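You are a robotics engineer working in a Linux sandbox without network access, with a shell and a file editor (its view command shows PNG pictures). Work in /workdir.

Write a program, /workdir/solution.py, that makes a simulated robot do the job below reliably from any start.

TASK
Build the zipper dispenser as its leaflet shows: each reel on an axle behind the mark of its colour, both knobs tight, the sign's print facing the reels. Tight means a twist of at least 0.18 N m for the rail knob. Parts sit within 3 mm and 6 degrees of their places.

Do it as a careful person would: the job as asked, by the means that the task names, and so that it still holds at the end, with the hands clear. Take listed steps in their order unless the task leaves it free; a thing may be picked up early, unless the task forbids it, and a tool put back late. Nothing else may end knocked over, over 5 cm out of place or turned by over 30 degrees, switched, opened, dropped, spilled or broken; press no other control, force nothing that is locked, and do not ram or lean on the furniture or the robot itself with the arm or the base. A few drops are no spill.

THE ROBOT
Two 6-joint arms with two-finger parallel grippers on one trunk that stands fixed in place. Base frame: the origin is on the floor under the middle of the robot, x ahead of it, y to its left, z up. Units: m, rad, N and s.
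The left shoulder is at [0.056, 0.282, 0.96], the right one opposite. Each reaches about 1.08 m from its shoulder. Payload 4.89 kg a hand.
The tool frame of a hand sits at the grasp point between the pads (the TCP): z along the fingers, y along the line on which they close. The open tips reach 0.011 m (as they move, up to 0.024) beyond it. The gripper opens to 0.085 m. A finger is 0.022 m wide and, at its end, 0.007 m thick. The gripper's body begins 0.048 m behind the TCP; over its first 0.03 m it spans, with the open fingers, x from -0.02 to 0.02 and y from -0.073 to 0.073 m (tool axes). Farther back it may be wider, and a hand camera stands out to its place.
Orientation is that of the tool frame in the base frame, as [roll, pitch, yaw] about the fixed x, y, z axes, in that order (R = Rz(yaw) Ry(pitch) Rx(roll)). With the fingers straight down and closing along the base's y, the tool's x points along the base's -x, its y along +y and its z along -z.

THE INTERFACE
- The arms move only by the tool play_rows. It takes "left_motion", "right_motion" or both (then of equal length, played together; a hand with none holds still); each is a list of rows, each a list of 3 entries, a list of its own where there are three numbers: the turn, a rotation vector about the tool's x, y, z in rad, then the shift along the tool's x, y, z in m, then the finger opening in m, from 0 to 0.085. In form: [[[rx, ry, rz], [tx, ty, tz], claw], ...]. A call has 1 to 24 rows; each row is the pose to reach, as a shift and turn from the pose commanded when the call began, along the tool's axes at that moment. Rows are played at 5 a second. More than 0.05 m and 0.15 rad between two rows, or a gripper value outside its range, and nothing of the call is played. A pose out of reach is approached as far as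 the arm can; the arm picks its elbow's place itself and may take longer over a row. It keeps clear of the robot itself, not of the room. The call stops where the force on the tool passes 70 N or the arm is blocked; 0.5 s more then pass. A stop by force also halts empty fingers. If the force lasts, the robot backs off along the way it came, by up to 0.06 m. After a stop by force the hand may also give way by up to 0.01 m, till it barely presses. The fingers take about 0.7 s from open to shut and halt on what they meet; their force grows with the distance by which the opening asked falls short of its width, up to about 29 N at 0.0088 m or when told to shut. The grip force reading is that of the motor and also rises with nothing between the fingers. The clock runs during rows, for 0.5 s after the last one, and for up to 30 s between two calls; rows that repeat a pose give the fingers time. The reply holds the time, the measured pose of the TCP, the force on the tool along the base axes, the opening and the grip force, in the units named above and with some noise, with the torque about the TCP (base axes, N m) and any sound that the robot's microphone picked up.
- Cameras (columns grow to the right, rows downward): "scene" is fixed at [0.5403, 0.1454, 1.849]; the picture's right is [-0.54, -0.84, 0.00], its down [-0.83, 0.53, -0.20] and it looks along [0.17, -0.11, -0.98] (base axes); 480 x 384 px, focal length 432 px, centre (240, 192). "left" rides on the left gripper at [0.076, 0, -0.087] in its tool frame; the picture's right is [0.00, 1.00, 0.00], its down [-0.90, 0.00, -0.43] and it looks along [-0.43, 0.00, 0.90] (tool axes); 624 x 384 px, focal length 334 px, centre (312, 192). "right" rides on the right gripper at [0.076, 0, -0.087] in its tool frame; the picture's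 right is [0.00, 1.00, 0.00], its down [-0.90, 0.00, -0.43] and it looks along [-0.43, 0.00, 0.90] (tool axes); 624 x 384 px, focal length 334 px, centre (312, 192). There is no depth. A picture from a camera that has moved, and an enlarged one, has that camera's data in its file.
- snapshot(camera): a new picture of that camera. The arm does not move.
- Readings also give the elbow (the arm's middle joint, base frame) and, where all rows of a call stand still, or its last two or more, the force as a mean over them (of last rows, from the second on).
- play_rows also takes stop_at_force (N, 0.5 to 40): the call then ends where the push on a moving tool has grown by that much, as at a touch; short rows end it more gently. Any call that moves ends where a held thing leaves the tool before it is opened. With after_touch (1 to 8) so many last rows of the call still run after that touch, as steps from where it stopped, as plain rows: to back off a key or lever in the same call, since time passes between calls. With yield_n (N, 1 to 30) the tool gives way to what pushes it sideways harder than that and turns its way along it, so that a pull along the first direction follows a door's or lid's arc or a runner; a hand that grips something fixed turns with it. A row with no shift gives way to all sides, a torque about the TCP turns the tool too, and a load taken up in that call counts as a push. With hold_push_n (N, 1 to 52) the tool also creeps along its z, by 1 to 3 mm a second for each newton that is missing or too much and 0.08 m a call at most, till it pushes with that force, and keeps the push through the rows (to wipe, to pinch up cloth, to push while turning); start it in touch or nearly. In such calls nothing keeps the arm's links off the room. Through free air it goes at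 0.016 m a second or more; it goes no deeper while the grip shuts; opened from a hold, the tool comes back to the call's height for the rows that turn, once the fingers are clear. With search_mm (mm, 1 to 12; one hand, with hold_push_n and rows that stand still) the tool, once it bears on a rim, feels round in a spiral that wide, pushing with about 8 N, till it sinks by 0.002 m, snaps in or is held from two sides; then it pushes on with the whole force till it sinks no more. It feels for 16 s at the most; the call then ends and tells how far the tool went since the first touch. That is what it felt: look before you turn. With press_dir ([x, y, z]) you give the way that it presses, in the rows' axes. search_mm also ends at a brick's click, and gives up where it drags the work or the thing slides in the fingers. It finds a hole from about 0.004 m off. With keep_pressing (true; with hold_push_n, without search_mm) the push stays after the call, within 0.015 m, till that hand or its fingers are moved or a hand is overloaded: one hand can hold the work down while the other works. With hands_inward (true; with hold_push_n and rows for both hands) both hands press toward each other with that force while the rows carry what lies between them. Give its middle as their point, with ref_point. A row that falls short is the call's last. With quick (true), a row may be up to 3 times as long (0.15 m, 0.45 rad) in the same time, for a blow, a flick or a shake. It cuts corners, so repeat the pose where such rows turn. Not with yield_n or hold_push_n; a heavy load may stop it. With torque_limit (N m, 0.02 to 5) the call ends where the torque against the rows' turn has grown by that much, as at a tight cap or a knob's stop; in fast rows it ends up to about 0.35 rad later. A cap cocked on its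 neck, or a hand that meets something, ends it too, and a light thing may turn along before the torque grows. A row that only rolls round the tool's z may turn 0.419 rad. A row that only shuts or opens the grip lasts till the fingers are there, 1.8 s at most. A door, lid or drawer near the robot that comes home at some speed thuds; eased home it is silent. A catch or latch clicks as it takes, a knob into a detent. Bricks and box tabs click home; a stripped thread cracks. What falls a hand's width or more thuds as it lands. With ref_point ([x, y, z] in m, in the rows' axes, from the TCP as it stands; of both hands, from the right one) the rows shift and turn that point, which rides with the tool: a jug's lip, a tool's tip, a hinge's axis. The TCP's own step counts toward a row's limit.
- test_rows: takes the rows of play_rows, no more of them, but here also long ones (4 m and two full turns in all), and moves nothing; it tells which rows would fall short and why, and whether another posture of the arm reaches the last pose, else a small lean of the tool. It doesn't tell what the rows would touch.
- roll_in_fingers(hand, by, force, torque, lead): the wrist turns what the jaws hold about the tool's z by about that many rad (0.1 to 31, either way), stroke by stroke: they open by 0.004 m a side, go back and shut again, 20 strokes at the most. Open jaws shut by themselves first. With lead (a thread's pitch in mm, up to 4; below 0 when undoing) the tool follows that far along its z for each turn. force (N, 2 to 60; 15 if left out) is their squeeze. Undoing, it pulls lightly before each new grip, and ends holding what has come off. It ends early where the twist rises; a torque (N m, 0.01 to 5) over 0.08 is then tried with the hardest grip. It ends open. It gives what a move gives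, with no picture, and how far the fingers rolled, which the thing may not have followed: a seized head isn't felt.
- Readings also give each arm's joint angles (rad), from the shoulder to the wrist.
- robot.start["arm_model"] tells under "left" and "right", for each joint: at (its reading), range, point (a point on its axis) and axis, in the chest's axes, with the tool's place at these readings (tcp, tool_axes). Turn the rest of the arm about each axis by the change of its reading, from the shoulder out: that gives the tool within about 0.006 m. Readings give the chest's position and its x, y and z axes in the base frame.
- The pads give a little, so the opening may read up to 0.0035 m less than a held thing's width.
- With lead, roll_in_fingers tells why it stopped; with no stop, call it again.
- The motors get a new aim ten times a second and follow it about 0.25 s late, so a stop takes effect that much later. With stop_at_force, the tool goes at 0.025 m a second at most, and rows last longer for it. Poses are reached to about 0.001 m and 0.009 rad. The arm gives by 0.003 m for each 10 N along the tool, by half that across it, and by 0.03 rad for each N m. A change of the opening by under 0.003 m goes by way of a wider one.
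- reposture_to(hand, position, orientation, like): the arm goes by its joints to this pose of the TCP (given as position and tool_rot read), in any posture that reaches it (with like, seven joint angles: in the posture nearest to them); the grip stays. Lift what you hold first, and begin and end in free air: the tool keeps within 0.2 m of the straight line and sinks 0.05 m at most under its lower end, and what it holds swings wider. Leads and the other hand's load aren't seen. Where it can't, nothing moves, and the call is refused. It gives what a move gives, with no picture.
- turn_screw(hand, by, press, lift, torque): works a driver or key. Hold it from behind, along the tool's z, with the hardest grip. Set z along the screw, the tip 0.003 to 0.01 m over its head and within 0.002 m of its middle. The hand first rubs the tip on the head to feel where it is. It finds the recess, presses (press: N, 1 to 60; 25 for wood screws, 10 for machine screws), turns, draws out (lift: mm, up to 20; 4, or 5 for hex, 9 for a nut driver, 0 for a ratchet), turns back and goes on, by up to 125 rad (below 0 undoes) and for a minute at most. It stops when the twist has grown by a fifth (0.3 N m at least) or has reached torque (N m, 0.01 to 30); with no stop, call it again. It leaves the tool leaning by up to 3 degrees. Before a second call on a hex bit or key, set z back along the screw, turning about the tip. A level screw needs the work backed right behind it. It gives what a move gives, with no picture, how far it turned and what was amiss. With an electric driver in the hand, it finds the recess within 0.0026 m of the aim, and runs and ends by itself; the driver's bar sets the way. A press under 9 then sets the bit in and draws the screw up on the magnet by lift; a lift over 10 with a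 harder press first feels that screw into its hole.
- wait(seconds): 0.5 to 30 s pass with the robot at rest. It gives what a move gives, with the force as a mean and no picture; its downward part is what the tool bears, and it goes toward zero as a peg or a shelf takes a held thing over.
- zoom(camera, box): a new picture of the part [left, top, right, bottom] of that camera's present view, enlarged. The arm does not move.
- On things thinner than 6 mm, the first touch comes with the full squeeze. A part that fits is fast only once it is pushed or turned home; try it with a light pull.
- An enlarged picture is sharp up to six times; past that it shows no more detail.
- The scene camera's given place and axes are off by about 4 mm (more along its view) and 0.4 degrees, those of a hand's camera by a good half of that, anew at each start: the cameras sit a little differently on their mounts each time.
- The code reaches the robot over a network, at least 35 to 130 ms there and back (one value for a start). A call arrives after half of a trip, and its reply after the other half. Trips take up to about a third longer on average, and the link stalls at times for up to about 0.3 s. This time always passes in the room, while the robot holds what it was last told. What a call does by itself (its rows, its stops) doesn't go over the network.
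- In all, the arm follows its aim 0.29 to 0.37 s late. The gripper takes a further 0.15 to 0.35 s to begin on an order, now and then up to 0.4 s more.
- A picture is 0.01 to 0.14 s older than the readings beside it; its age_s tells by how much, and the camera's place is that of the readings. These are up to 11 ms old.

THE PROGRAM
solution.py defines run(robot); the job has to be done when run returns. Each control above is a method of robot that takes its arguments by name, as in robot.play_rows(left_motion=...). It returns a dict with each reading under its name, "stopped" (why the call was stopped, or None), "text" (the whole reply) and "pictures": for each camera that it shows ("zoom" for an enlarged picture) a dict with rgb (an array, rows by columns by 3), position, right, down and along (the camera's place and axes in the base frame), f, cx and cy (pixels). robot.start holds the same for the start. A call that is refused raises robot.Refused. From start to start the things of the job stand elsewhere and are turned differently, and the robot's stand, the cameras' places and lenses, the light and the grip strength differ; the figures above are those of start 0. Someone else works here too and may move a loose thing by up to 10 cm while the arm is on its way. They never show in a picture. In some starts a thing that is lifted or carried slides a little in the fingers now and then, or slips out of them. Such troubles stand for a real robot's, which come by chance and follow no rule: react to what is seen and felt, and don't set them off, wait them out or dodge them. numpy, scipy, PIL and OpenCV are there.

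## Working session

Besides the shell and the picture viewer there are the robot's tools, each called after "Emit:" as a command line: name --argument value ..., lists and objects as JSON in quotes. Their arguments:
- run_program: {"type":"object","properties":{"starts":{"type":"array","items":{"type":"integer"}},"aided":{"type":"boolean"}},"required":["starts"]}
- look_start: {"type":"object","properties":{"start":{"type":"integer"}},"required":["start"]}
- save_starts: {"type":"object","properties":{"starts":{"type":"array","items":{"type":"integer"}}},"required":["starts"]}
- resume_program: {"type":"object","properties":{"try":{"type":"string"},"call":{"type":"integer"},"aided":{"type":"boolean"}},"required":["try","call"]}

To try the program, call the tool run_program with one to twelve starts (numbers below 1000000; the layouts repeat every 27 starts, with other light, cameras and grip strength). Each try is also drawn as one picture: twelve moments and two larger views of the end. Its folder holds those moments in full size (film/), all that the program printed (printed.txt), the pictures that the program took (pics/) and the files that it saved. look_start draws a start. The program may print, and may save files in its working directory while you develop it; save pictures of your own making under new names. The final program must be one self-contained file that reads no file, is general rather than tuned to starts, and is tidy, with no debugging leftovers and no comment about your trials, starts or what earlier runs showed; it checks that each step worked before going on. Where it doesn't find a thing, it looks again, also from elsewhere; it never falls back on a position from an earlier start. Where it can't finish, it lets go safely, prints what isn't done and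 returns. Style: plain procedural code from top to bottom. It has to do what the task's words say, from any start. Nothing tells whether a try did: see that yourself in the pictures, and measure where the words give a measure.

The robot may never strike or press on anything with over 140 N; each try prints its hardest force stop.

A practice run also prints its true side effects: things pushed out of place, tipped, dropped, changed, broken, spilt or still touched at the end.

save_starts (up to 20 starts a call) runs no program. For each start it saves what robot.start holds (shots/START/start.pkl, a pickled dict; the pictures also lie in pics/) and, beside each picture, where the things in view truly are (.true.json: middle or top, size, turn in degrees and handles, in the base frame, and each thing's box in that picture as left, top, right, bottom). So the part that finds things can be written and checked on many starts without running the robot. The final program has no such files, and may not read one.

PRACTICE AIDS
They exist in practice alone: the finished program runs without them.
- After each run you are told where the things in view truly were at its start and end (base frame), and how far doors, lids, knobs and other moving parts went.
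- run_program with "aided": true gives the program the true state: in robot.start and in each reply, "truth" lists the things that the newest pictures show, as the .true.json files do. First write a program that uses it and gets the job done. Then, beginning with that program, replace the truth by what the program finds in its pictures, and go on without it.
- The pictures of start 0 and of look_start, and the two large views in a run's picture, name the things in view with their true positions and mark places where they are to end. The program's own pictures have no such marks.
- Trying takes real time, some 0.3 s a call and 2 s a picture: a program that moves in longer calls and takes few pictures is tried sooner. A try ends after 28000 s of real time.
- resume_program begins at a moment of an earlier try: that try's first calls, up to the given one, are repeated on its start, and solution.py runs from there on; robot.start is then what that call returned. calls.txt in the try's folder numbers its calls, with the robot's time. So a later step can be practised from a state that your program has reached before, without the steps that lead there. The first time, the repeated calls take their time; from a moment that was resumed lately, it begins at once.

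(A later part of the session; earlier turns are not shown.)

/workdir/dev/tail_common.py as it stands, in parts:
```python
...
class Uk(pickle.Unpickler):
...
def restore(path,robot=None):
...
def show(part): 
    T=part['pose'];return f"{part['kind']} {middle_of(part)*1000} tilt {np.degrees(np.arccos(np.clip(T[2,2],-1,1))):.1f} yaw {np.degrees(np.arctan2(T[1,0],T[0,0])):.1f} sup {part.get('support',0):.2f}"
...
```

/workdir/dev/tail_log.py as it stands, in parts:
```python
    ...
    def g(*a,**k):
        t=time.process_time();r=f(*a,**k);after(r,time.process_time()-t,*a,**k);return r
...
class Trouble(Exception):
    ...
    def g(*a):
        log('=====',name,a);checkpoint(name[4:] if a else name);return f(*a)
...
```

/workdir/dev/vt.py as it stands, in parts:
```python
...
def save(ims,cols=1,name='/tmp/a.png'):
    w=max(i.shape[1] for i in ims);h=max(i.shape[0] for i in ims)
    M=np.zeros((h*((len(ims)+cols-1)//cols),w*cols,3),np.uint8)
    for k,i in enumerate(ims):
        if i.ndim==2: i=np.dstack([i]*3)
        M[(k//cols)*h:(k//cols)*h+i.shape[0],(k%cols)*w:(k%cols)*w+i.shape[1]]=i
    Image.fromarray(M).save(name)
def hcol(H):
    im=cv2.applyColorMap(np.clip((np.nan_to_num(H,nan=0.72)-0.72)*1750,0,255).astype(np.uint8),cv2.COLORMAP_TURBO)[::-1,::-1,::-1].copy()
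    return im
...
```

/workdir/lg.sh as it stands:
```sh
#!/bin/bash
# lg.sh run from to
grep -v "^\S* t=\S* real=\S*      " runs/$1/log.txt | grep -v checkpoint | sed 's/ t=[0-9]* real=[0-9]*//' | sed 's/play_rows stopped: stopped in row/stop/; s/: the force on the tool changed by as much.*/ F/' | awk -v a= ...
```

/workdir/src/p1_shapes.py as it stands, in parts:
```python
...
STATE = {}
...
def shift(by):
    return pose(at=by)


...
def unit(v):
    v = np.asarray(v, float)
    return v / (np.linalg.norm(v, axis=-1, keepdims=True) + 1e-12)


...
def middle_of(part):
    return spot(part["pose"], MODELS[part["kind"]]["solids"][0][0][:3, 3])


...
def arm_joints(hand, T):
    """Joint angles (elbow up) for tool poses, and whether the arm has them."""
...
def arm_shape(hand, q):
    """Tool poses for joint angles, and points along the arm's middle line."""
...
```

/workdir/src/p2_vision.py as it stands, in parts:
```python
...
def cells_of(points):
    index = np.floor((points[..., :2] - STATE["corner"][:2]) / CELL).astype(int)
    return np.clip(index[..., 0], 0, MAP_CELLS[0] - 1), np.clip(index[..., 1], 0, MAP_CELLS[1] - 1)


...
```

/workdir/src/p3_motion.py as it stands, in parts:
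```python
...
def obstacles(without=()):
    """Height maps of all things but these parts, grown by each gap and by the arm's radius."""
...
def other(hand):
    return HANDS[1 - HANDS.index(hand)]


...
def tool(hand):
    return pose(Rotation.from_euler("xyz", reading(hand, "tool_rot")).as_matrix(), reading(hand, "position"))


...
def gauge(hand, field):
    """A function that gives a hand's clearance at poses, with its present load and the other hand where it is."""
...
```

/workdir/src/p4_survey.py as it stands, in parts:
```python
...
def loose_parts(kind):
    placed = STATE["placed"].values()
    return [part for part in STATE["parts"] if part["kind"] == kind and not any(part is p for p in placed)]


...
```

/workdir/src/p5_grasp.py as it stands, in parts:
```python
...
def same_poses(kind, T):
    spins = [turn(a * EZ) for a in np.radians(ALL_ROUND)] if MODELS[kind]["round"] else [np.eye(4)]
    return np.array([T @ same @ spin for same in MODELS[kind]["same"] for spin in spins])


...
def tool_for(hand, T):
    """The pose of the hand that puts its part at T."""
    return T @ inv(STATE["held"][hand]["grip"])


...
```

```bash
cd /workdir && ./lg.sh 028_start29 1410 2460 200 | grep -v "refit\|wander\|let go\|check_grip\|plan_move\|pinch\|===== clear" | head -100
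```

```text
[1410] DROP axle [713.9 396.  851.9] tilt 90.0 yaw 180.0 sup 0.79
[1413] TROUBLE the left arm stopped on its way: the held thing left the tool
[1413] TROUBLE the axle isn't in the fingers
[1628] survey 67 cpu 97
[1628] ===== fit_reel ((-42, 28, 0),)
[1634] inspect True reel [863.1 417.2 791.6] tilt 89.9 yaw -0.1 sup 0.88 cpu 0.7
[1634]   axle_in None
[1655] inspect True axle [ 646.6 -141.   766.8] tilt 89.9 yaw -0.3 sup 0.62 cpu 3.5
[1655] plan left cost 1.43 w 12  z pick [  3.9  -0.2 -99.9] z place [  -0.    -0.2 -100. ] tcp in part [  0.  -19.1  29. ] to [863.1 417.2 791.6] skew 0
[1665]  picked, width 11.6 force [-3.1 -0.9  0.2]
[1667] TROUBLE there is no way for the axle
[1675]     stop 7 (left hand) F
[1675]   push left -0.1 [-0.5 -0.3 -0.6] [20. 10.  0.]
[1677]   put aside left
[1689] inspect True axle [ 646.8 -143.2  766.5] tilt 89.9 yaw 179.6 sup 0.60 cpu 4.4
[1689] ===== fit_reel ((-42, 28, 0),)
[1698] inspect True reel [862.8 417.3 791.6] tilt 89.9 yaw -0.1 sup 0.87 cpu 0.9
[1698]   axle_in None
[1715] inspect True axle [ 647.  -232.4  766.8] tilt 90.0 yaw -0.3 sup 0.65 cpu 2.1
[1715] plan left cost 1.01 w 12  z pick [  8.1 -17.4 -98.1] z place [  0.   17.2 -98.5] tcp in part [ -0.  -18.8  32.3] to [862.8 417.3 791.6] skew 0
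[1725]  picked, width 11.6 force [-0.2  0.  -0.6]
[1734]  fingers take_aim axle  n 50 sup 0.73 w 11.6 moved [-0.9  1.  -0.4] [-0.   0.   0.1] off square 0.1 l 0.83 [-0.6  0.1  0.2] cpu 0
[1738]   push left 0.6 [ 0.5 -0.3  0.4] [40.  0.  0.]
[1746] inspect True reel [863.2 417.6 791.7] tilt 89.9 yaw 0.0 sup 0.85 cpu 0.8
[1746]   axle_in 0.0028891875462978556
[1755] plan left cost 0.43 w 26  z pick [  -0.    -0.1 -100. ] z place [  -0.1    0.  -100. ] tcp in part [47.5 -0.   0. ] to [809.5  99.7 820.9] skew 0
[1762]  picked, width 25.9 force [-0.3 -0.3  0.9]
[1775]  fingers take_aim reel  n 283 sup 0.82 w 25.9 moved [-0.2 -0.2  0.8] [-0.2  0.  -0.1] off square 0.5 l 0.83 [-0.8 -0.3  0.1] r 0.70 [ 0.4 -1.9  1.6] cpu 0
[1779]   push left -1.5 [0.5 0.5 2.8] [ 50. -10.  10.]
[1783] ===== fit_reel ((-42, -28, 0),)
[1792] inspect True reel [745.  417.3 791.4] tilt 90.0 yaw -0.0 sup 0.89 cpu 1.0
[1801] inspect True axle [ 647.  -143.3  766.6] tilt 90.4 yaw 179.6 sup 0.65 cpu 2.1
[1801] plan left cost 1.00 w 12  z pick [  1.9 -16.6 -98.6] z place [  0.   17.3 -98.5] tcp in part [ -0.  -18.8  32.3] to [745.  417.3 791.4] skew 0
[1811]  picked, width 11.9 force [-3.   0.6  0.5]
[1826]  fingers take_aim axle SLIPPED n 93 sup 0.77 w 11.5 moved [-0.8  0.5 -1.2] [-0.1  0.9  0.5] off square 1.0 l 0.90 [-0.3 -0.  -0.1] r 0.89 [0.2 0.3 2.7] cpu 0
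[1829]     stop 11 (left hand) F
[1829]   push left 32.6 [ 0.2  0.  -0.2] [ 10.  30. -40.]
[1834]  fingers take_aim axle  n 95 sup 0.71 w 11.5 moved [0.  0.7 0.6] [ 0.  -0.2 -0. ] off square 0.8 l 0.86 [-0.8  0.3  0.6] r 0.90 [0.2 0.8 2.2] cpu 0
[1838]   push left 0.4 [-1.1 -0.1 -0.2] [-10.  20.   0.]
[1850] inspect True reel [745.  417.8 791.4] tilt 89.9 yaw -0.0 sup 0.87 cpu 3.2
[1850]   axle_in 0.004631995509920828
[1859] plan left cost 0.43 w 26  z pick [   0.    -0.1 -100. ] z place [  -0.1    0.  -100. ] tcp in part [47.5 -0.   0. ] to [809.6  43.7 820.9] skew 0
[1866]  picked, width 26.200000000000003 force [-0.2 -0.3 -0.1]
[1878]  fingers take_aim reel  n 283 sup 0.81 w 26.2 moved [-0.2 -0.4  0.4] [-0.4 -0.   0.1] off square 0.5 l 0.76 [-0.5 -0.2 -0.1] r 0.69 [ 0.7 -1.6  1.3] cpu 0
[1882]   push left -1.5 [0.7 1.  2.1] [  0.   0. -20.]
[1886] ===== fit_reel ((-42, -84, 0),)
[1895] inspect True reel [862.8 297.2 791.4] tilt 89.9 yaw -0.0 sup 0.87 cpu 0.9
[1901] inspect True axle [671.1 375.  754.9] tilt 88.5 yaw -83.8 sup 0.72 cpu 0.9
[1901] plan left cost 2.11 w 12  z pick [ -0.3   3.2 -99.9] z place [  -0.    -0.2 -100. ] tcp in part [  0.  -22.1  29. ] to [862.8 297.2 791.4] skew 0
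[1907]     stop 13 (left hand) F
[1908] TROUBLE the fingers met something at the axle
[1916] inspect True axle [671.6 375.  754.9] tilt 89.6 yaw -52.2 sup 0.81 cpu 0.9
[1916] ===== fit_reel ((-42, -84, 0),)
[1922] inspect True reel [863.  297.1 791.4] tilt 90.0 yaw -0.1 sup 0.88 cpu 0.7
[1922]   axle_in None
[1937] inspect True axle [671.3 375.  755. ] tilt 89.5 yaw -55.7 sup 0.70 cpu 1.0
[1937] plan left cost 2.15 w 12  z pick [  -1.2    1.8 -100. ] z place [  -0.    -0.1 -100. ] tcp in part [  0.  -22.1  29. ] to [863.  297.1 791.4] skew 0
[1944]  picked, width 11.700000000000001 force [ 0.3  0.  -0.1]
[1957]  fingers take_aim axle  n 83 sup 0.66 w 11.7 moved [ 1.   0.1 -1.1] [-0.  -0.4  0. ] off square 0.4 l 0.87 [ 0.5  0.5 -0.2] r 0.87 [0.5 0.3 1.9] cpu 1
[1961]   push left 1.4 [-0.2  0.4 -1. ] [-10.  30.   0.]
[1973] inspect True reel [862.9 296.6 791.7] tilt 89.9 yaw -0.1 sup 0.87 cpu 0.8
[1973]   axle_in -0.001932763720903563
[1982] plan left cost 0.60 w 26  z pick [  -0.    -0.1 -100. ] z place [  -0.1    0.  -100. ] tcp in part [47.5 -0.   0. ] to [809.7 -12.3 820.9] skew 0
[1989]  picked, width 26.1 force [ 0.6 -0.2  0.5]
[1993] DROP reel [816.8  20.1 939.2] tilt 90.2 yaw 90.2 sup 0.87
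[1996] TROUBLE the left arm stopped on its way: the held thing left the tool
[1996] TROUBLE the reel isn't in the fingers
[2198] survey 64 cpu 113
[2198] ===== fit_reel ((-42, -84, 0),)
[2204] inspect True reel [946.7 -39.9 757.6] tilt 7.9 yaw -0.0 sup 0.78 cpu 0.7
[2204]   axle_in None
[2211]     stop 17 (left hand) F
[2213]   dragged reel [938.4  -9.  757.6] tilt 7.9 yaw -0.0 sup 0.78
[2213] TROUBLE the reel had to be drawn clear
[2225] inspect False reel [938.4  -9.  757.6] tilt 7.9 yaw -0.0 sup 0.78 cpu 6.7
[2428] survey 65 cpu 117
[2428] ===== fit_reel ((-42, -84, 0),)
[2434] inspect True reel [948.3 -40.6 757.4] tilt 7.7 yaw -124.8 sup 0.78 cpu 0.7
[2434]   axle_in None
[2441]     stop 17 (left hand) F
[2443]   dragged reel [940.   -9.7 757.4] tilt 7.7 yaw -124.8 sup 0.78
[2443] TROUBLE the reel had to be drawn clear
[2455] inspect False reel [940.   -9.7 757.4] tilt 7.7 yaw -124.8 sup 0.78 cpu 7.3
[2457] END 11
```

```bash
cd /workdir && ./lg.sh 028_start34 1001 1710 200 | grep -v "refit\|wander\|let go\|check_grip\|plan_move\|===== clear" | head -70
```

```text
[1001] DROP reel [808.1  67.5 937.8] tilt 90.0 yaw -4.1 sup 0.81
[1004] TROUBLE the left arm stopped on its way: the held thing left the tool
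[1004] TROUBLE the reel isn't in the fingers
[1234] survey 72 cpu 138
[1234] ===== fit_reel ((-42, 84, 0),)
[1240] inspect True reel [809.6  24.6 850.4] tilt 0.0 yaw -0.0 sup 0.87 cpu 0.9
[1240]   axle_in None
[1240] plan right cost 6.37 w 84  z pick [ 54.2  54.2 -64.3] z place [ 54.2  54.2 -64.3] tcp in part [0.  2.  8.3] to [809.6  24.6 850.4] skew 0
[1250]  picked, width 82.8 force [ 0.5 -0.1  2.7]
[1260]     stop 17 (right hand) F
[1260]   push left 0.7 [-0.2 -0.7  0.3] [-10. -20.  10.]
[1263]   put aside right
[1271] inspect True reel [741.4 197.6 790.7] tilt 90.4 yaw -178.9 sup 0.84 cpu 1.1
[1271]   stood up reel [741.4 197.6 790.7] tilt 90.4 yaw -178.9 sup 0.84
[1271]   axle_in None
[1278]   pinch 41.0 40.7
[1279]   pinch 85.0 85.2
[1288] inspect True axle [ 647.6 -240.6  766.9] tilt 90.1 yaw 0.0 sup 0.68 cpu 2.5
[1288] plan left cost 1.40 w 12  z pick [ -0.4 -17.2 -98.5] z place [  0.4 -16.8 -98.6] tcp in part [ -0.  -18.8  32.3] to [741.4 197.6 790.7] skew 0
[1298]  picked, width 11.6 force [-0.8 -0.6  0.1]
[1311]  fingers take_aim axle  n 93 sup 0.74 w 11.6 moved [ 0.5 -0.  -0.2] [ 0.   0.1 -0. ] off square 0.4 l 0.74 [ 0.3  0.3 -0.4] r 0.88 [ 0.8 -0.8  0.6] cpu 1
[1315]   push left 2.4 [-0.1 -0.8 -0.8] [-10. -50. -10.]
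[1326] inspect True reel [741.1 197.6 790.7] tilt 90.5 yaw -179.0 sup 0.82 cpu 1.0
[1326]   axle_in -0.0011037934909339242
[1333]   pinch 41.0 48.9
[1334]   pinch 85.0 85.2
[1335] plan left cost 0.62 w 26  z pick [ 50.1   1.7 -86.5] z place [  -0.1    0.  -100. ] tcp in part [47.5 -0.   0. ] to [809.9  59.9 821.1] skew 0
[1342]  picked, width 26.0 force [0.4 0.1 0.3]
[1354]  fingers take_aim reel  n 287 sup 0.83 w 26.0 moved [ 0.2  0.2 -0.2] [0.5 0.  0. ] off square 0.8 l 0.72 [ 0.5  0.  -0.3] r 0.56 [ 0.4 -0.7  0.9] cpu 0
[1357]     stop 22 (left hand) F
[1357]   push left -0.3 [-0.2  0.   0.9] [20. 10. 20.]
[1361] ===== fit_reel ((-42, 28, 0),)
[1370] inspect True reel [861.7 318.  791.7] tilt 90.0 yaw 0.0 sup 0.80 cpu 1.0
[1378] inspect True axle [ 647.4 -332.   766.2] tilt 90.0 yaw 0.0 sup 0.81 cpu 1.2
[1378] plan left cost 1.32 w 12  z pick [ 25.5 -17.3 -95.1] z place [ -0.   17.4 -98.5] tcp in part [ -0.  -18.8  32.3] to [861.7 318.  791.7] skew 0
[1387]  picked, width 11.799999999999999 force [-0.6 -0.4 -0.2]
[1397]  fingers take_aim axle SLIPPED n 52 sup 0.78 w 11.8 moved [ 0.4 -0.6 -1.4] [ 0.1 -0.3 -0.6] off square 0.6 l 0.79 [-0.1  0.5  0.2] cpu 0
[1401]   push left 1.2 [ 0.  -0.2  0.9] [ 30. -20. -60.]
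[1409] inspect True reel [861.8 318.1 791.8] tilt 90.1 yaw 0.0 sup 0.83 cpu 0.7
[1409]   axle_in 0.0029637505478519732
[1416]   pinch 41.0 49.099999999999994
[1417]   pinch 85.0 85.1
[1418] plan left cost 0.48 w 26  z pick [  -0.     0.1 -100. ] z place [  -0.1    0.  -100. ] tcp in part [47.5 -0.   0. ] to [810.    3.9 821.1] skew 0
[1425]  picked, width 25.8 force [-0.1  0.5  0.7]
[1433]     stop 4 (left hand) F
[1434] TROUBLE something is in the reel's way
[1441]     stop 18 (left hand) F
[1441]   push left -0.1 [-0.3  0.5  0.2] [ 20. -10. -10.]
[1443]   put aside left
[1671] survey 72 cpu 119
[1671] ===== fit_reel ((-42, 28, 0),)
[1677] inspect True reel [857.9 317.6 791.4] tilt 90.0 yaw 0.1 sup 0.84 cpu 0.8
[1677]   axle_in 0.00015769687380173814
[1684]   pinch 41.0 48.800000000000004
[1685]   pinch 85.0 85.3
[1686] plan left cost 0.67 w 26  z pick [ 50.    0.1 -86.6] z place [  -0.1    0.  -100. ] tcp in part [47.5 -0.   0. ] to [809.9   3.9 821.1] skew 0
[1693]  picked, width 26.1 force [-0.4  0.5  0.2]
[1701]     stop 3 (left hand) F
[1702] TROUBLE something is in the reel's way
[1708]     stop 20 (left hand) F
[1708]   push left 19.8 [0.6 0.5 0.1] [-10.  30.  10.]
[1709]   wiggle [ 0.5  1.6 -0.9]
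[1710]     stop 17 (left hand) F
[1710]   push left 3.9 [0.3 0.8 0.6] [40. 10. 30.]
```

```bash
cd /workdir && ls runs/028_start29/*.pkl | grep ck_ | tr '\n' ' '; cat > /tmp/t1.py <<'EOF'
exec(open('/workdir/dev/vt.py').read())
os.chdir('/workdir/runs')
is_in_reach=lambda hand,poses: True
for ck,near in (('028_start31/ck_1571_clear_hands.pkl',(863,198)),('028_start29/ck_1667_clear_hands.pkl',(863,417))):
    Uk.memo_.clear()
    restore('/workdir/runs/'+ck)
    hand=list(STATE['held'])[0];part=STATE['held'][hand]
    reel=min(loose_parts('reel'),key=lambda r:np.linalg.norm(middle_of(r)[:2]*1000-near))
    print(show(part),show(reel))
    goals=same_poses('axle',reel['pose']);ways=0.043*goals[:,:3,2]
    field=obstacles([part]);g=gauge(hand,field)
    print('start gap',g(tool(hand)), 'other',tool(other(hand))[:3,3])
    for extra in (0,0.002,0.008,0.015):
        halts=np.array([shift(w+extra*unit(w))@G for G,w in zip(goals,ways)])
        print(extra,(g(tool_for(hand,halts))*1000).round().astype(int))
    print((tool_for(hand,goals)[:,:3,2]*100).round().T)
EOF
python3 /tmp/t1.py
```

```text
runs/028_start29/ck_1034_clear_hands.pkl runs/028_start29/ck_1053_clear_hands.pkl runs/028_start29/ck_1251_knob.pkl runs/028_start29/ck_1300_reel.pkl runs/028_start29/ck_1384_reel.pkl runs/028_start29/ck_1413_clear_hands.pkl runs/028_start29/ck_1417_clear_hands.pkl runs/028_start29/ck_1628_reel.pkl runs/028_start29/ck_1667_clear_hands.pkl runs/028_start29/ck_1689_reel.pkl runs/028_start29/ck_1783_reel.pkl runs/028_start29/ck_1886_reel.pkl runs/028_start29/ck_1908_clear_hands.pkl runs/028_start29/ck_1916_reel.pkl runs/028_start29/ck_1996_clear_hands.pkl runs/028_start29/ck_2000_clear_hands.pkl runs/028_start29/ck_2198_reel.pkl runs/028_start29/ck_2213_clear_hands.pkl runs/028_start29/ck_2225_clear_hands.pkl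 runs/028_start29/ck_241_upright.pkl runs/028_start29/ck_2428_reel.pkl runs/028_start29/ck_2443_clear_hands.pkl runs/028_start29/ck_2455_clear_hands.pkl runs/028_start29/ck_277_upright.pkl runs/028_start29/ck_311_upright.pkl runs/028_start29/ck_345_upright.pkl runs/028_start29/ck_382_upright.pkl runs/028_start29/ck_43_clear_hands.pkl runs/028_start29/ck_455_rail.pkl runs/028_start29/ck_495_knob.pkl runs/028_start29/ck_509_clear_hands.pkl runs/028_start29/ck_512_clear_hands.pkl runs/028_start29/ck_710_knob.pkl runs/028_start29/ck_744_clear_hands.pkl runs/028_start29/ck_758_clear_hands.pkl runs/028_start29/ck_956_knob.pkl runs/028_start29/ck_998_knob.pkl axle [775.9 239.5 798.1] tilt 0.3 yaw -59.8 sup 0.82 reel [863.1 198.8 791.7] tilt 90.1 yaw -0.1 sup 0.88
start gap 0.01 other [ 0.4 -0.4  1.1]
0 [-3000 -3000 -3000 -3000 -3000 -3000 -3000 -3000 -3000 -3000 -3000 -3000 -1000 -1000 -1000 -1000 -1000 -3000 -3000 -3000 -3000 -3000 -3000 -3000     4 -2000 -3000 -3000 -3000 -3000 -3000 -3000 -3000
 -3000 -3000 -3000 -3000 -3000 -3000 -3000 -3000 -2000 -2000 -2000 -2000     4     4     4]
0.002 [-3000 -3000 -3000 -3000 -3000 -3000 -3000 -3000 -3000 -3000 -3000 -3000 -1000 -1000 -1000 -1000 -1000 -3000 -3000 -3000 -3000 -3000 -3000 -3000 -2000 -2000 -3000 -3000 -3000 -3000 -3000 -3000 -3000
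 -3000 -3000 -3000 -3000 -3000 -3000 -3000 -3000 -2000 -2000 -2000 -2000 -2000     4     4]
0.008 [-3000 -3000 -3000 -3000 -3000 -3000 -3000 -3000 -3000 -3000 -3000 -3000 -1000 -1000 -1000 -1000 -1000 -3000 -3000 -3000 -3000 -3000 -3000 -3000 -2000 -2000 -3000 -3000 -3000 -3000 -3000 -3000 -3000
 -3000 -3000 -3000 -3000 -3000 -3000 -3000 -3000 -2000 -2000 -2000 -2000 -2000 -2000 -2000]
0.015 [-3000 -3000 -3000 -3000 -3000 -3000 -3000 -3000 -3000 -3000 -3000 -3000 -1000 -1000 -1000 -1000 -1000 -3000 -3000 -3000 -3000 -3000 -3000 -3000 -2000 -2000 -3000 -3000 -3000 -3000 -3000 -3000 -3000
 -3000 -3000 -3000 -3000 -3000 -3000 -3000 -3000 -2000 -2000 -2000 -2000 -2000 -2000 -2000]
[[  0. -22. -43. -61. -75. -84. -87. -84. -75. -61. -43. -22.   0.  23.  43.  61.  75.  84.  87.  84.  75.  61.  44.  23.  -0. -23. -43. -61. -75. -84. -87. -84. -75. -61. -44. -23.  -0.  22.  43.
   61.  75.  84.  87.  84.  75.  61.  43.  22.]
 [ 50.  50.  50.  50.  50.  50.  50.  50.  50.  50.  50.  50.  50.  50.  50.  50.  50.  50.  50.  50.  50.  50.  50.  50. -50. -50. -50. -50. -50. -50. -50. -50. -50. -50. -50. -50. -50. -50. -50.
  -50. -50. -50. -50. -50. -50. -50. -50. -50.]
 [ 87.  84.  75.  61.  43.  23.   0. -22. -43. -61. -75. -84. -87. -84. -75. -61. -43. -22.  -0.  22.  43.  61.  75.  84. -87. -84. -75. -61. -43. -23.  -0.  22.  43.  61.  75.  84.  87.  84.  75.
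   61.  43.  22.  -0. -22. -43. -61. -75. -84.]]
axle [ 647.8 -143.1  791.1] tilt 90.2 yaw -0.1 sup 0.62 reel [863.1 417.2 791.6] tilt 89.9 yaw -0.1 sup 0.88
start gap 0.015 other [ 0.4 -0.4  1.1]
0 [-3000 -3000 -3000 -3000 -3000 -3000 -3000 -3000 -3000 -3000 -3000     4     4     4     4     4 -2000 -2000 -2000 -3000 -3000 -3000 -3000 -3000     4 -2000 -3000 -3000 -3000 -3000 -3000 -3000 -3000
 -3000 -3000 -3000 -3000 -3000 -3000 -3000 -3000 -3000 -2000 -2000 -2000     4     4     4]
0.002 [-3000 -3000 -3000 -3000 -3000 -3000 -3000 -3000 -3000 -3000 -3000     4     4     4     4     4 -2000 -2000 -2000 -3000 -3000 -3000 -3000 -3000 -2000 -2000 -3000 -3000 -3000 -3000 -3000 -3000 -3000
 -3000 -3000 -3000 -3000 -3000 -3000 -3000 -3000 -3000 -2000 -2000 -2000     7     7     7]
0.008 [-3000 -3000 -3000 -3000 -3000 -3000 -3000 -3000 -3000 -3000 -3000    10    10    10    10    10 -2000 -2000 -2000 -3000 -3000 -3000 -3000 -3000 -2000 -2000 -3000 -3000 -3000 -3000 -3000 -3000 -3000
 -3000 -3000 -3000 -3000 -3000 -3000 -3000 -3000 -3000 -2000 -2000 -2000 -2000 -2000 -2000]
0.015 [-3000 -3000 -3000 -3000 -3000 -3000 -3000 -3000 -3000 -3000 -3000     4     4     4     4     4 -2000 -2000 -2000 -3000 -3000 -3000 -3000 -3000 -2000 -2000 -3000 -3000 -3000 -3000 -3000 -3000 -3000
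 -3000 -3000 -3000 -3000 -3000 -3000 -3000 -3000 -3000 -2000 -2000 -2000 -2000 -2000 -2000]
[[  -0.  -26.  -50.  -71.  -87.  -97. -100.  -97.  -87.  -71.  -50.  -26.    0.   26.   50.   71.   87.   97.  100.   97.   87.   71.   50.   26.   -0.  -26.  -50.  -71.  -87.  -97. -100.  -97.
   -87.  -71.  -50.  -26.    0.   26.   50.   71.   87.   97.  100.   97.   87.   71.   50.   26.]
 [   0.    0.    0.    0.    0.    0.    0.    0.    0.    0.    0.    0.   -0.   -0.   -0.   -0.   -0.   -0.    0.    0.    0.    0.    0.    0.   -0.   -0.   -0.   -0.   -0.   -0.   -0.    0.
     0.    0.    0.    0.    0.   -0.   -0.   -0.   -0.   -0.   -0.   -0.   -0.   -0.   -0.   -0.]
 [ 100.   97.   87.   71.   50.   26.   -0.  -26.  -50.  -71.  -87.  -97. -100.  -97.  -87.  -71.  -50.  -26.    0.   26.   50.   71.   87.   97. -100.  -97.  -87.  -71.  -50.  -26.    0.   26.
    50.   71.   87.   97.  100.   97.   87.   71.   50.   26.   -0.  -26.  -50.  -71.  -87.  -97.]]
```

```bash
cd /workdir && cat > /tmp/t2.py <<'EOF'
exec(open('/workdir/dev/vt.py').read())
os.chdir('/workdir/runs')
is_in_reach=lambda hand,poses: True
ims=[]
for ck,near in (('028_start31/ck_1571_clear_hands.pkl',(863,198)),('028_start29/ck_1667_clear_hands.pkl',(863,417))):
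    Uk.memo_.clear()
    restore('/workdir/runs/'+ck)
    hand=list(STATE['held'])[0];part=STATE['held'][hand]
    reel=min(loose_parts('reel'),key=lambda r:np.linalg.norm(middle_of(r)[:2]*1000-near))
    goals=same_poses('axle',reel['pose']);ways=0.043*goals[:,:3,2]
    field=obstacles([part]);g=gauge(hand,field)
    T=tool_for(hand,shift(ways[24]+0.008*unit(ways[24]))@goals[24])
    q=arm_joints(hand,T)[0];links=arm_shape(hand,q)[1]
    print(T[:3,3],q)
    for p in links: print('  ',(p*1000).round(),field[-1][cells_of(p)].round(3))
    ims.append(hcol(0.72+(field[0]-0.72)/4))
save(ims,2)
EOF
python3 /tmp/t2.py; sed -n '/^def make_map/,/^def search_parts/p' src/p2_vision.py | head -90
```

```text
[0.9 0.3 0.8] [-0.2  0.9  1.1  2.   1.1  1.4]
   [ 401.  473. 1209.] 0.793
   [ 487.  486. 1163.] 0.793
   [ 573.  499. 1118.] 0.795
   [ 659.  513. 1073.] 0.796
   [ 744.  526. 1028.] 2.8
   [ 421.  340. 1209.] 0.793
   [ 755.  460. 1028.] 0.794
   [ 745.  390. 1030.] 0.818
   [ 814.  401. 1024.] 0.809
   [ 863.  419. 1037.] 0.802
   [863. 389. 985.] 0.824
[0.9 0.5 0.8] [-0.3  0.9  1.1  2.   1.6  1.3]
   [ 388.  508. 1216.] 0.792
   [ 474.  531. 1176.] 0.792
   [ 560.  554. 1135.] 0.798
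   [ 646.  578. 1094.] 0.795
   [ 732.  601. 1054.] 2.794
   [ 422.  379. 1216.] 0.792
   [ 750.  536. 1054.] 0.802
   [ 748.  466. 1054.] 0.886
   [ 815.  484. 1054.] 0.884
   [ 864.  497. 1074.] 0.884
   [ 864.  497. 1014.] 0.884
def make_map(views):
    """Heights and colours of the bench, with the tray and bench made flat."""
    seen = stereo_heights(views)
    base = STATE["base"]["pose"][:3, 3]
    tray = base[2] - BASE_HEIGHT * MM
    bench = np.median(seen[seen < tray - 3 * MM])
    heights, away = filled(seen)
    heights = cv2.medianBlur(heights, 3)
    x, y, _ = np.moveaxis(cell_points(heights), -1, 0)
    top = ndimage.binary_opening(np.abs(seen - bench) < 4 * MM, disc(0.012))
    behind = x > base[0] + 0.1
    past_edge = ~hull_of(top) & ~behind & (away > 0)
    felt = is_green(map_colours(views, np.full_like(heights, tray)))
    heights = np.where(felt & (heights < tray + 0.03), np.minimum(heights, tray), heights)
    heights = np.where(past_edge, bench, np.maximum(heights, bench)).astype(np.float32)
    # What stands unseen at the back may be tall, and a wall may rise where the bench ends.
    unseen = np.where(behind, np.minimum(2.2 * np.maximum(away - 5 * MM, 0), bench + 0.3 - heights), 0)
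    unseen[y > y[top].max() - 8 * MM] = 2.0
    return {"heights": heights, "unseen": unseen.astype(np.float32), "known": away < 3 * MM,
            "clutter": np.where((away == 0) | past_edge, heights, np.nan), "fringe": np.zeros_like(felt),
            "colours": map_colours(views, heights), "bench": bench, "tray": tray, "views": views}


# ----------------------------------------------------------- finding parts

def top_of(solids, xy):
    """The height of solids over points of the plane; -inf beside them."""
    high = np.c_[xy, np.full(len(xy), 2.0)]
    return 2.0 - 4.0 * first_hit(solids, high, high - 4.0 * EZ)


def resting_turns(kind, odd):
    """The usual or the odd ways a part may lie, before it is turned about the vertical."""
    tilts, rolls = {
        "upright": (np.linspace(0, 180, 17), (0, 90)), "reel": ((0, 90), (0,)), "axle": ((0, 90), (0,)),
        "knob": ((0, 90), (0,)), "rail": ((0,), (0,)), "sign": ((0,), (0,))}[kind]
    if odd:
        aslant = range(15, 166, 15)
        tilts, rolls = {
            "upright": (aslant, (18, 36, 54, 72, 108, 126, 144, 162)), "rail": ((90, 180), (90,)),
            "sign": ((-90, -70, -30, 30, 70, 90), (90,))}.get(kind, (aslant, (0,)))
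    return [turn(np.radians(tilt) * EX) @ turn(np.radians(roll) * EZ)
            for tilt, roll in itertools.product(tilts, rolls) if tilt or not roll]


def could_be(kind, colours):
    """The cells whose colour suits this kind of part."""
    r, g, b = np.moveaxis(colours, -1, 0)
    most, least = colours.max(-1), colours.min(-1)
    if kind == "upright":
        return (r > 1.04 * g) & (r > 1.25 * b)
    if kind == "knob":
        return (most < 0.42) & (most - least < 0.07)
    if kind in ("axle", "rail"):
        return (most > 0.38) & (most - least < 0.2 * most) & ~is_green(colours)
    return ~is_green(colours) | (kind == "sign")


def stencil(kind, T):
    """Cell offsets under a turned part with its heights there, and the same round it."""
    solids = moved(T, MODELS[kind]["solids"])
    corners = skin(solids, 1.0)
    size = (np.abs(corners[:, :2]).max(0) / CELL).astype(int) + 7
    offsets = np.moveaxis(np.indices(2 * size + 1), 0, -1) - size
    top = top_of(solids, offsets.reshape(-1, 2) * CELL).reshape(offsets.shape[:2])
    away, nearest = ndimage.distance_transform_edt(np.isinf(top), return_indices=True)
    top = top[tuple(nearest)]
    under = (away == 0) & (top > cv2.dilate(top, np.ones((3, 3))) - 6 * MM)
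    picks = []
    for mask, heights in ((under, top), ((away > 2.4) & (away < 3.6), top)):
        keep = np.random.default_rng(0).permutation(mask.sum())[:90]
        picks += [offsets[mask][keep], heights[mask][keep]]
    return picks + [corners[:, 2].min()]


def stencil_scores(kind, T, seeds, suits):
    """How well the turned part explains the map at each seed cell, and its height there."""
    heights, known = STATE["map"]["heights"], STATE["map"]["known"]
    under, top, around, rim, lowest = stencil(kind, T)
    row = (MAP_CELLS[1], 1)
    under, around = (((seeds @ row)[:, None] + cells @ row) % heights.size for cells in (under, around))
    heights, known, suits = heights.ravel(), known.ravel(), suits.ravel()
    rest = heights[under] - top.astype(np.float32)
    z = np.sort(rest, 1)[:, len(top) // 2]
    tolerance = 4 * MM if kind == "upright" else 6 * MM
    fits = np.where(known[under], np.exp(-((rest - z[:, None]) / tolerance) ** 2), 0.5) * suits[under]
    apart = np.maximum((heights[around] < z[:, None] + rim - 7 * MM) | ~suits[around], 0.8 * ~known[around])
    return fits.mean(1) * apart.mean(1) * (z + lowest > STATE["map"]["bench"] - 7 * MM), z
```

View /tmp/a.png

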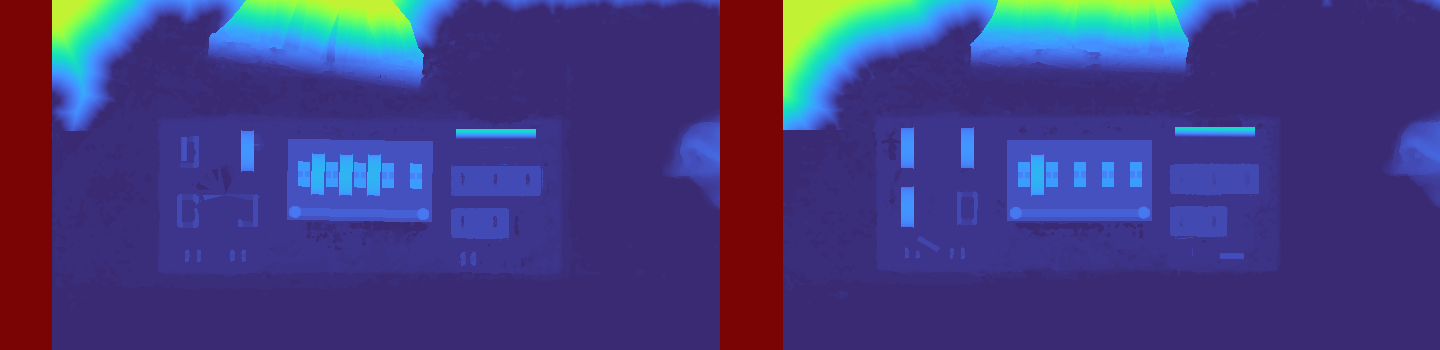

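```bash
cd /workdir && ./lg.sh 028_start29 495 1300 200 | grep -v "refit\|wander\|let go\|check_grip\|plan_move\|===== clear" | head -70
```

```text
[495] ===== fit_knob ((-65, 128, 0),)
[503] inspect True knob [744.2 -61.2 742.2] tilt 142.5 yaw -178.7 sup 0.65 cpu 4.2
[509] inspect True knob [733.6 -63.7 738.1] tilt 82.1 yaw -179.6 sup 0.67 cpu 3.1
[509] TROUBLE there is no way to the knob
[710] survey 64 cpu 136
[710] ===== fit_knob ((-65, 128, 0),)
[716] inspect True knob [654.4 252.1 758.4] tilt 0.0 yaw 0.0 sup 0.70 cpu 4.3
[716] plan left cost 0.47 w 25  z pick [   0.    0. -100.] z place [  -0.1    0.  -100. ] tcp in part [ 0.   0.  31.6] to [737.9 200.2 785.1] skew 0
[724]  picked, width 26.1 force [ 0.2 -0.2 -0.4]
[739]  fingers take_aim knob  n 115 sup 0.51 w 26.1 moved [ 0.5  0.2 -1.2] [0.1 0.  0. ] off square 0.2 l 0.74 [-0.3 -0.1 -0.8] r 0.62 [1.1 0.2 0.9] r 0.63 [ 0.1 -0.1  1.9] cpu 1
[742]     stop 10 (left hand) F
[742]   push left 5.5 [-0.6 -0.2 -0.1] [ 10.  10. -10.]
[743]     stop 3 (left hand): it sank and bears again, or is held from two sides; the commanded pose is now th
[744]     stop 2 (left hand) F
[744] TROUBLE the left arm stopped: stopped in row 2 (left hand) F
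[754]     stop 5 (left hand) F
[754]   push left 1.7 [-0.3 -0.1  0.5] [-20.   0. -20.]
[756]   put aside left
[956] survey 64 cpu 119
[956] ===== fit_knob ((-65, 128, 0),)
[962] inspect True knob [655.1 251.5 758.1] tilt 0.0 yaw 0.0 sup 0.73 cpu 3.1
[962] plan left cost 0.48 w 25  z pick [   0.    0. -100.] z place [  -0.1    0.  -100. ] tcp in part [-0.  -0.  31.6] to [735.2 200.8 785.1] skew 0
[970]  picked, width 26.1 force [0.2 0.1 0.3]
[987]  fingers take_aim knob SLIPPED n 103 sup 0.55 w 26.1 moved [-1.   0.2  0.8] [0. 0. 0.] off square 0.3 l 0.82 [-0.6 -0.1 -1. ] r 0.76 [ 0.7 -0.1  1. ] r 0.62 [0.  0.1 1.4] cpu 1
[990]     stop 10 (left hand) F
[990]   push left 7.0 [ 1.5 -0.6  0.9] [  0. -30.  10.]
[991]     stop 3 (left hand): it sank and bears again, or is held from two sides; the commanded pose is now th
[994]     roll_in_fingers stopped: the twist at the wrist rose to the torque asked for
[998] ===== fit_knob ((-65, -128, 0),)
[1006] inspect True knob [ 703.2 -259.1  757.4] tilt 0.0 yaw 0.0 sup 0.70 cpu 4.1
[1006] plan right cost 0.49 w 25  z pick [  -0.   -0. -100.] z place [  -0.1    0.  -100. ] tcp in part [-0.  -0.  31.6] to [737.1 -55.2 785.1] skew 0
[1014]  picked, width 25.3 force [-0.5 -0.4  0. ]
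[1029]  fingers take_aim knob SLIPPED n 87 sup 0.63 w 25.3 moved [ 0.6 -0.3 -1. ] [-0.  0. -0.] off square 0.3 r 0.86 [ 0.1 -0.7  0.6] l 0.66 [-0.2 -0.2 -0.7] l 0.73 [ 0.   0.  -0.7] cpu 1
[1032]     stop 11 (right hand) F
[1032]   push left 5.9 [ 0.6 -1.3 -0.6] [10.  0. 30.]
[1033]     stop 3 (right hand): it sank and bears again, or is held from two sides; the commanded pose is now t
[1034]     stop 2 (right hand) F
[1034] TROUBLE the right arm stopped: stopped in row 2 (right hand) F
[1049]     stop 6 (right hand) F
[1049]   push left 1.5 [ 0.1 -0.5 -0.3] [ 10. -10.   0.]
[1051]   put aside right
[1251] survey 64 cpu 138
[1251] ===== fit_knob ((-65, -128, 0),)
[1258] inspect True knob [ 702.4 -257.2  758.4] tilt 8.0 yaw 35.4 sup 0.72 cpu 5.9
[1258] plan right cost 0.71 w 25  z pick [ 13.3   3.9 -99. ] z place [  -0.1    0.  -100. ] tcp in part [-0.  -0.  31.6] to [734.9 -57.2 785. ] skew 0
[1266]  picked, width 26.4 force [-0.1  0.1  1.5]
[1289]  fingers take_aim knob SLIPPED n 86 sup 0.59 w 26.2 moved [ 1.7  0.4 -2.4] [-0.  0. -0.] off square 0.3 r 0.79 [-0.1 -0.6 -0. ] l 0.57 [-1.5  0.9  0.1] l 0.71 [-0.4  0.  -0.5] cpu 1
[1292]     stop 9 (right hand) F
[1292]   push left 8.1 [-0.4 -0.4  0.6] [ 30. -20. -10.]
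[1293]     stop 3 (right hand): it sank and bears again, or is held from two sides; the commanded pose is now t
[1296]     roll_in_fingers stopped: the twist at the wrist rose to the torque asked for
[1300] ===== fit_reel ((-42, 84, 0),)
```

```bash
cd /workdir && ./lg.sh 028_start33 480 520 200 | grep -v "wander\|let go\|plan_move\|===== clear" | head -30; echo; ./lg.sh 028_start43 0 100 200 | head; ./lg.sh 028_start43 680 730 200 | grep -v "wander\|let go\|plan_move\|===== clear" | head -30; echo; ./lg.sh 028_start32 230 260 200 | grep -v "wander\|let go\|plan_move\|===== clear" | head -30;  ./lg.sh 028_start32 530 560 200 | grep -v "wander\|let go\|plan_move\|===== clear" | head -30
```

```text
[482]  refit follow base sup 0.83 moved [ 0.2  0.2 -0. ] [-0.   0.   0.2]
[482]  refit is_seated upright sup 0.79 moved [ 0.4  0.1 -0.7] [-0.2  0.  -0.4] l 0.86 [-0.5  0.4  0.7] r 0.84 [-0.6 -1.   0.3]
[482] ===== fit_rail ((-65, 0, 0),)
[490] inspect True rail [656.4  72.2 759.4] tilt 0.1 yaw 0.0 sup 0.79 cpu 5.2
[490] plan left cost 1.46 w 16  z pick [  0.1  34.1 -94. ] z place [ -0.1  34.2 -94. ] tcp in part [ 0.   8.6 33.5] to [737.6  72.4 771.3] skew 0
[495]  refit take_hold rail sup 0.91 moved [ 0.   0.  -0.1] [ 0.1 -0.   0. ]
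[500] TROUBLE the fingers missed the rail
[511] inspect False rail [656.4  72.2 759.3] tilt 0.1 yaw -180.0 sup 0.79 cpu 22.2

[0] DROPS {'reel': [0.47681302845807594, None, None, None], 'upright': [None, 0.9177759414551087, None, None, None]}
[43] TROUBLE the base doesn't show clearly
[684]  refit take_hold upright sup 0.78 moved [-0.2  0.5  1.2] [0.2 0.  0.1]
[687]  picked, width 24.1 force [0.1 0.6 0.6]
[689]  fingers check_grip upright  n 60 sup 0.78 w 24.1 moved [ 0.4  0.3 -0.2] [ 0.2 -0.3 -0.1] off square 0.5 cpu 0
[693]  fingers check_grip upright  n 62 sup 0.81 w 24.1 moved [ 0.9 -0.2  0.1] [ 0.  -0.4 -0.1] off square 0.5 cpu 0
[699]  refit follow base sup 0.80 moved [-0.6 -0.8 -0. ] [0.  0.  0.1]
[699]  fingers take_aim upright  n 132 sup 0.85 w 24.1 moved [1.2 0.  0.4] [ 0.1 -0.2 -0.2] off square 0.4 r 0.77 [-0.   0.8  0.8] l 0.86 [ 1.   0.7 -0.1] cpu 0
[702]   push left 0.5 [-0.8 -0.7 -0.8] [ 10.  30. -20.]
[703]   push left -0.3 [-0.9 -2.  10.1] [-50.  10.  10.]
[707]  refit follow base sup 0.84 moved [-1.  -0.6 -0. ] [ 0.  -0.   0.1]
[707]  refit is_seated upright sup 0.82 moved [ 0.1 -0.4 -0.1] [-0.   0.1  0.1] l 0.88 [ 0.9  0.5 -0.3] r 0.84 [0.8 0.7 0.6]
[707] ===== fit_upright ((11, -112, 0),)
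[718] inspect False upright [975.9  97.1 780.7] tilt 124.1 yaw -96.8 sup 0.59 cpu 7.4
[718] TROUBLE the upright isn't where it was

[244] survey 64 cpu 154
[244] ===== fit_upright ((11, 112, 0),)
[254] inspect False upright [ 716.1 -135.   787.4] tilt 0.3 yaw 179.7 sup 0.82 cpu 7.4
[254] TROUBLE the upright isn't where it was
[533]  refit follow base sup 0.55 moved [ 1.1 -0.1  0. ] [0. 0. 0.]
[533]  fingers take_aim upright  n 252 sup 0.70 w 49.9 moved [-0.8  1.2 -0.6] [ 0.3 -1.3 -0.2] off square 1.2 r 0.75 [ 0.9 -2.2 -0.7] l 0.74 [-3.   0.9 -0.4] cpu 1
[536]     stop 10 (right hand) F
[536]   push left 14.6 [ 0.  -1.2 -1. ] [-70.  20.  30.]
[537]   wiggle [-1.   0.5 -0.7]
[538]   push left 2.2 [0.9 1.3 1.5] [ 170. -120.   60.]
[539]   push left 0.2 [-2.9  1.3 11.8] [190. -40.  60.]
[543]  refit follow base sup 0.54 moved [1.1 0.3 0. ] [0.  0.  0.2]
[543]  refit is_seated upright sup 0.69 moved [-0.1 -0.5  0.4] [ 0.8  0.2 -0.3] l 0.77 [-2.8  0.9 -0.4] r 0.74 [ 0.9 -1.5 -0.5]
[543] ===== fit_upright ((11, 0, 0),)
[556] inspect False upright [ 971.3 -250.2  777.1] tilt 0.7 yaw 26.1 sup 0.79 cpu 6.8
[556] TROUBLE the upright isn't where it was
```

```bash
cd /workdir && grep -a "^\[\([0-9]\|[0-9][0-9]\|1[0-9][0-9]\|2[0-4][0-9]\) " runs/028_start32/log.txt | grep -av "wander\|checkpoint" | cut -c1-220 | head -40; echo; grep -a "^\[\([0-9]\|[0-9][0-9]\|1[0-9][0-9]\|2[0-9][0-9]\) " runs/028_start43/log.txt | grep -av "wander\|checkpoint" | cut -c1-220 | head -20; sed -n '/^def calibrate/,/^def /p' src/p2_vision.py; ls runs/028_start33/o04[89]* runs/028_start33/o05[01]*; ls runs/028_start32/o02[0-9]* runs/028_start32/o00*
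```

```text
[0 t=0 real=0] DROPS {'reel': [0.848936374617835, None, None, None], 'knob': [0.7211665881872655, None]}
[43 t=73 real=39] ===== clear_hands ()
[244 t=262 real=579] survey 64 cpu 154
[244 t=262 real=580]      base [805.4  72.2 759.3] tilt 0.0 yaw -0.1 sup 0.00 lik 0.00
[244 t=262 real=580]      sign [ 892.5 -199.6  827.8] tilt 3.1 yaw -0.2 sup 0.76 lik 0.99
[244 t=262 real=580]      reel [862.4 297.3 791. ] tilt 90.0 yaw 0.0 sup 0.77 lik 0.96
[244 t=262 real=580]      reel [862.7 417.1 791.1] tilt 89.8 yaw 0.1 sup 0.77 lik 0.92
[244 t=262 real=580]      reel [744.5 297.2 789.6] tilt 89.8 yaw -0.1 sup 0.77 lik 0.92
[244 t=262 real=580]      reel [744.7 417.2 790.3] tilt 89.9 yaw 0.0 sup 0.78 lik 0.88
[244 t=262 real=580]      rail [656.7  71.5 757.2] tilt 0.4 yaw -0.1 sup 0.78 lik 0.98
[244 t=262 real=580]      upright [ 736.9 -368.9  776. ] tilt 0.3 yaw 172.7 sup 0.88 lik 0.80
[244 t=262 real=580]      upright [ 716.1 -135.   787.4] tilt 0.3 yaw 179.7 sup 0.82 lik 0.81
[244 t=262 real=580]      upright [ 971.2 -250.2  777.3] tilt 0.4 yaw 26.4 sup 0.80 lik 0.87
[244 t=262 real=580]      upright [ 641.  -305.7  785.1] tilt 0.2 yaw 0.7 sup 0.82 lik 0.80
[244 t=262 real=580]      upright [ 744.2 -247.4  775.8] tilt 92.8 yaw -94.0 sup 0.91 lik 0.49
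[244 t=262 real=580]      axle [ 646.5 -144.8  764.5] tilt 89.9 yaw -0.1 sup 0.76 lik 0.94
[244 t=262 real=580]      axle [ 646.6 -234.6  763.9] tilt 89.6 yaw -0.2 sup 0.73 lik 0.86
[244 t=262 real=580]      axle [652.7 407.3 764.4] tilt 89.6 yaw 0.1 sup 0.64 lik 0.82
[244 t=262 real=580]      axle [652.9 317.2 764.4] tilt 89.8 yaw 0.5 sup 0.61 lik 0.82
[244 t=262 real=580]      knob [654.2 252.2 755.9] tilt 2.2 yaw -1.1 sup 0.88 lik 0.78
[244 t=262 real=580]      knob [ 783.8 -277.   757.3] tilt 88.9 yaw 0.2 sup 0.55 lik 0.62
[244 t=262 real=580]      ? axle [1034.8  -36.6  811.3] tilt 84.6 yaw 175.2 sup 0.49 lik 0.62
[244 t=262 real=580]      ? rail [1048.7   27.6  827.8] tilt 11.9 yaw -5.3 sup 0.49 lik 0.54
[244 t=262 real=580]      ? knob [ 720.1 -202.5  761.5] tilt 83.3 yaw 178.1 sup 0.47 lik 0.52
[244 t=262 real=580]      ? axle [1061.4   95.6  828.7] tilt 12.4 yaw 139.5 sup 0.41 lik 0.63
[244 t=262 real=580]      ? upright [ 795.2 -168.   753.1] tilt 88.5 yaw 89.5 sup 0.41 lik 0.62
[244 t=262 real=580] ===== fit_upright ((11, 112, 0),)

[0 t=0 real=0] DROPS {'reel': [0.47681302845807594, None, None, None], 'upright': [None, 0.9177759414551087, None, None, None]}
[43 t=70 real=37] TROUBLE the base doesn't show clearly
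[103 t=159 real=87] ===== clear_hands ()
def calibrate(views, reaches):
    """Fits the base's pose and both hand cameras' mounts to views of the base."""
    base = STATE["base"]
    stiffness = np.diag(1 / np.square([0.05] * 3 + [0.002, 0.002, 0.2] + ([0.002] * 3 + [0.003] * 3) * 2))
    for reach in reaches:
        about, equations = base["pose"][:3, 3], []
        for view in views:
            rows, *rest = edge_equations(base, view, reach, (), about)
            wide, R = np.c_[rows, np.zeros((len(rows), 12))], view["pose"][:3, :3]
            moment = rows[:, 3:] + np.cross(about - view["pose"][:3, 3], rows[:, :3])
            column = 6 + 6 * HANDS.index(view["camera"])
            wide[:, column:column + 6] = -np.c_[rows[:, :3] @ R, moment @ R]
            equations.append([wide] + rest)
        pull = np.r_[np.zeros(3), np.cross(base["pose"][:3, 2], EZ), np.concatenate(
            [-np.r_[STATE["mount"][h][:3, 3], turn_vector(STATE["mount"][h])] for h in HANDS])]
        rows, miss, noise, tolerance = map(np.concatenate, zip(*equations))
        step = solve_edges(rows, miss, 6 * noise, 1.5 * tolerance, stiffness, pull)
        base["pose"] = nudged(base["pose"], step[:6], about)
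        for hand, own in zip(HANDS, step[6:].reshape(2, 6)):
            STATE["mount"][hand] = STATE["mount"][hand] @ shift(own[:3]) @ turn(own[3:])
        for view in views:
            view["pose"] = view["given"] @ STATE["mount"][view["camera"]]
    return np.concatenate([matching_edges(base, view, ()) for view in views]).mean()


def white_in(views):
runs/028_start33/o0482_is_seated_upright.jpg
runs/028_start33/o0490_inspect_rail.jpg
runs/028_start33/o0495_take_hold_rail.jpg
runs/028_start33/o0511_inspect_rail.jpg
runs/028_start32/o0254_inspect_upright.jpgls: cannot access 'runs/028_start32/o00*': No such file or directory
```

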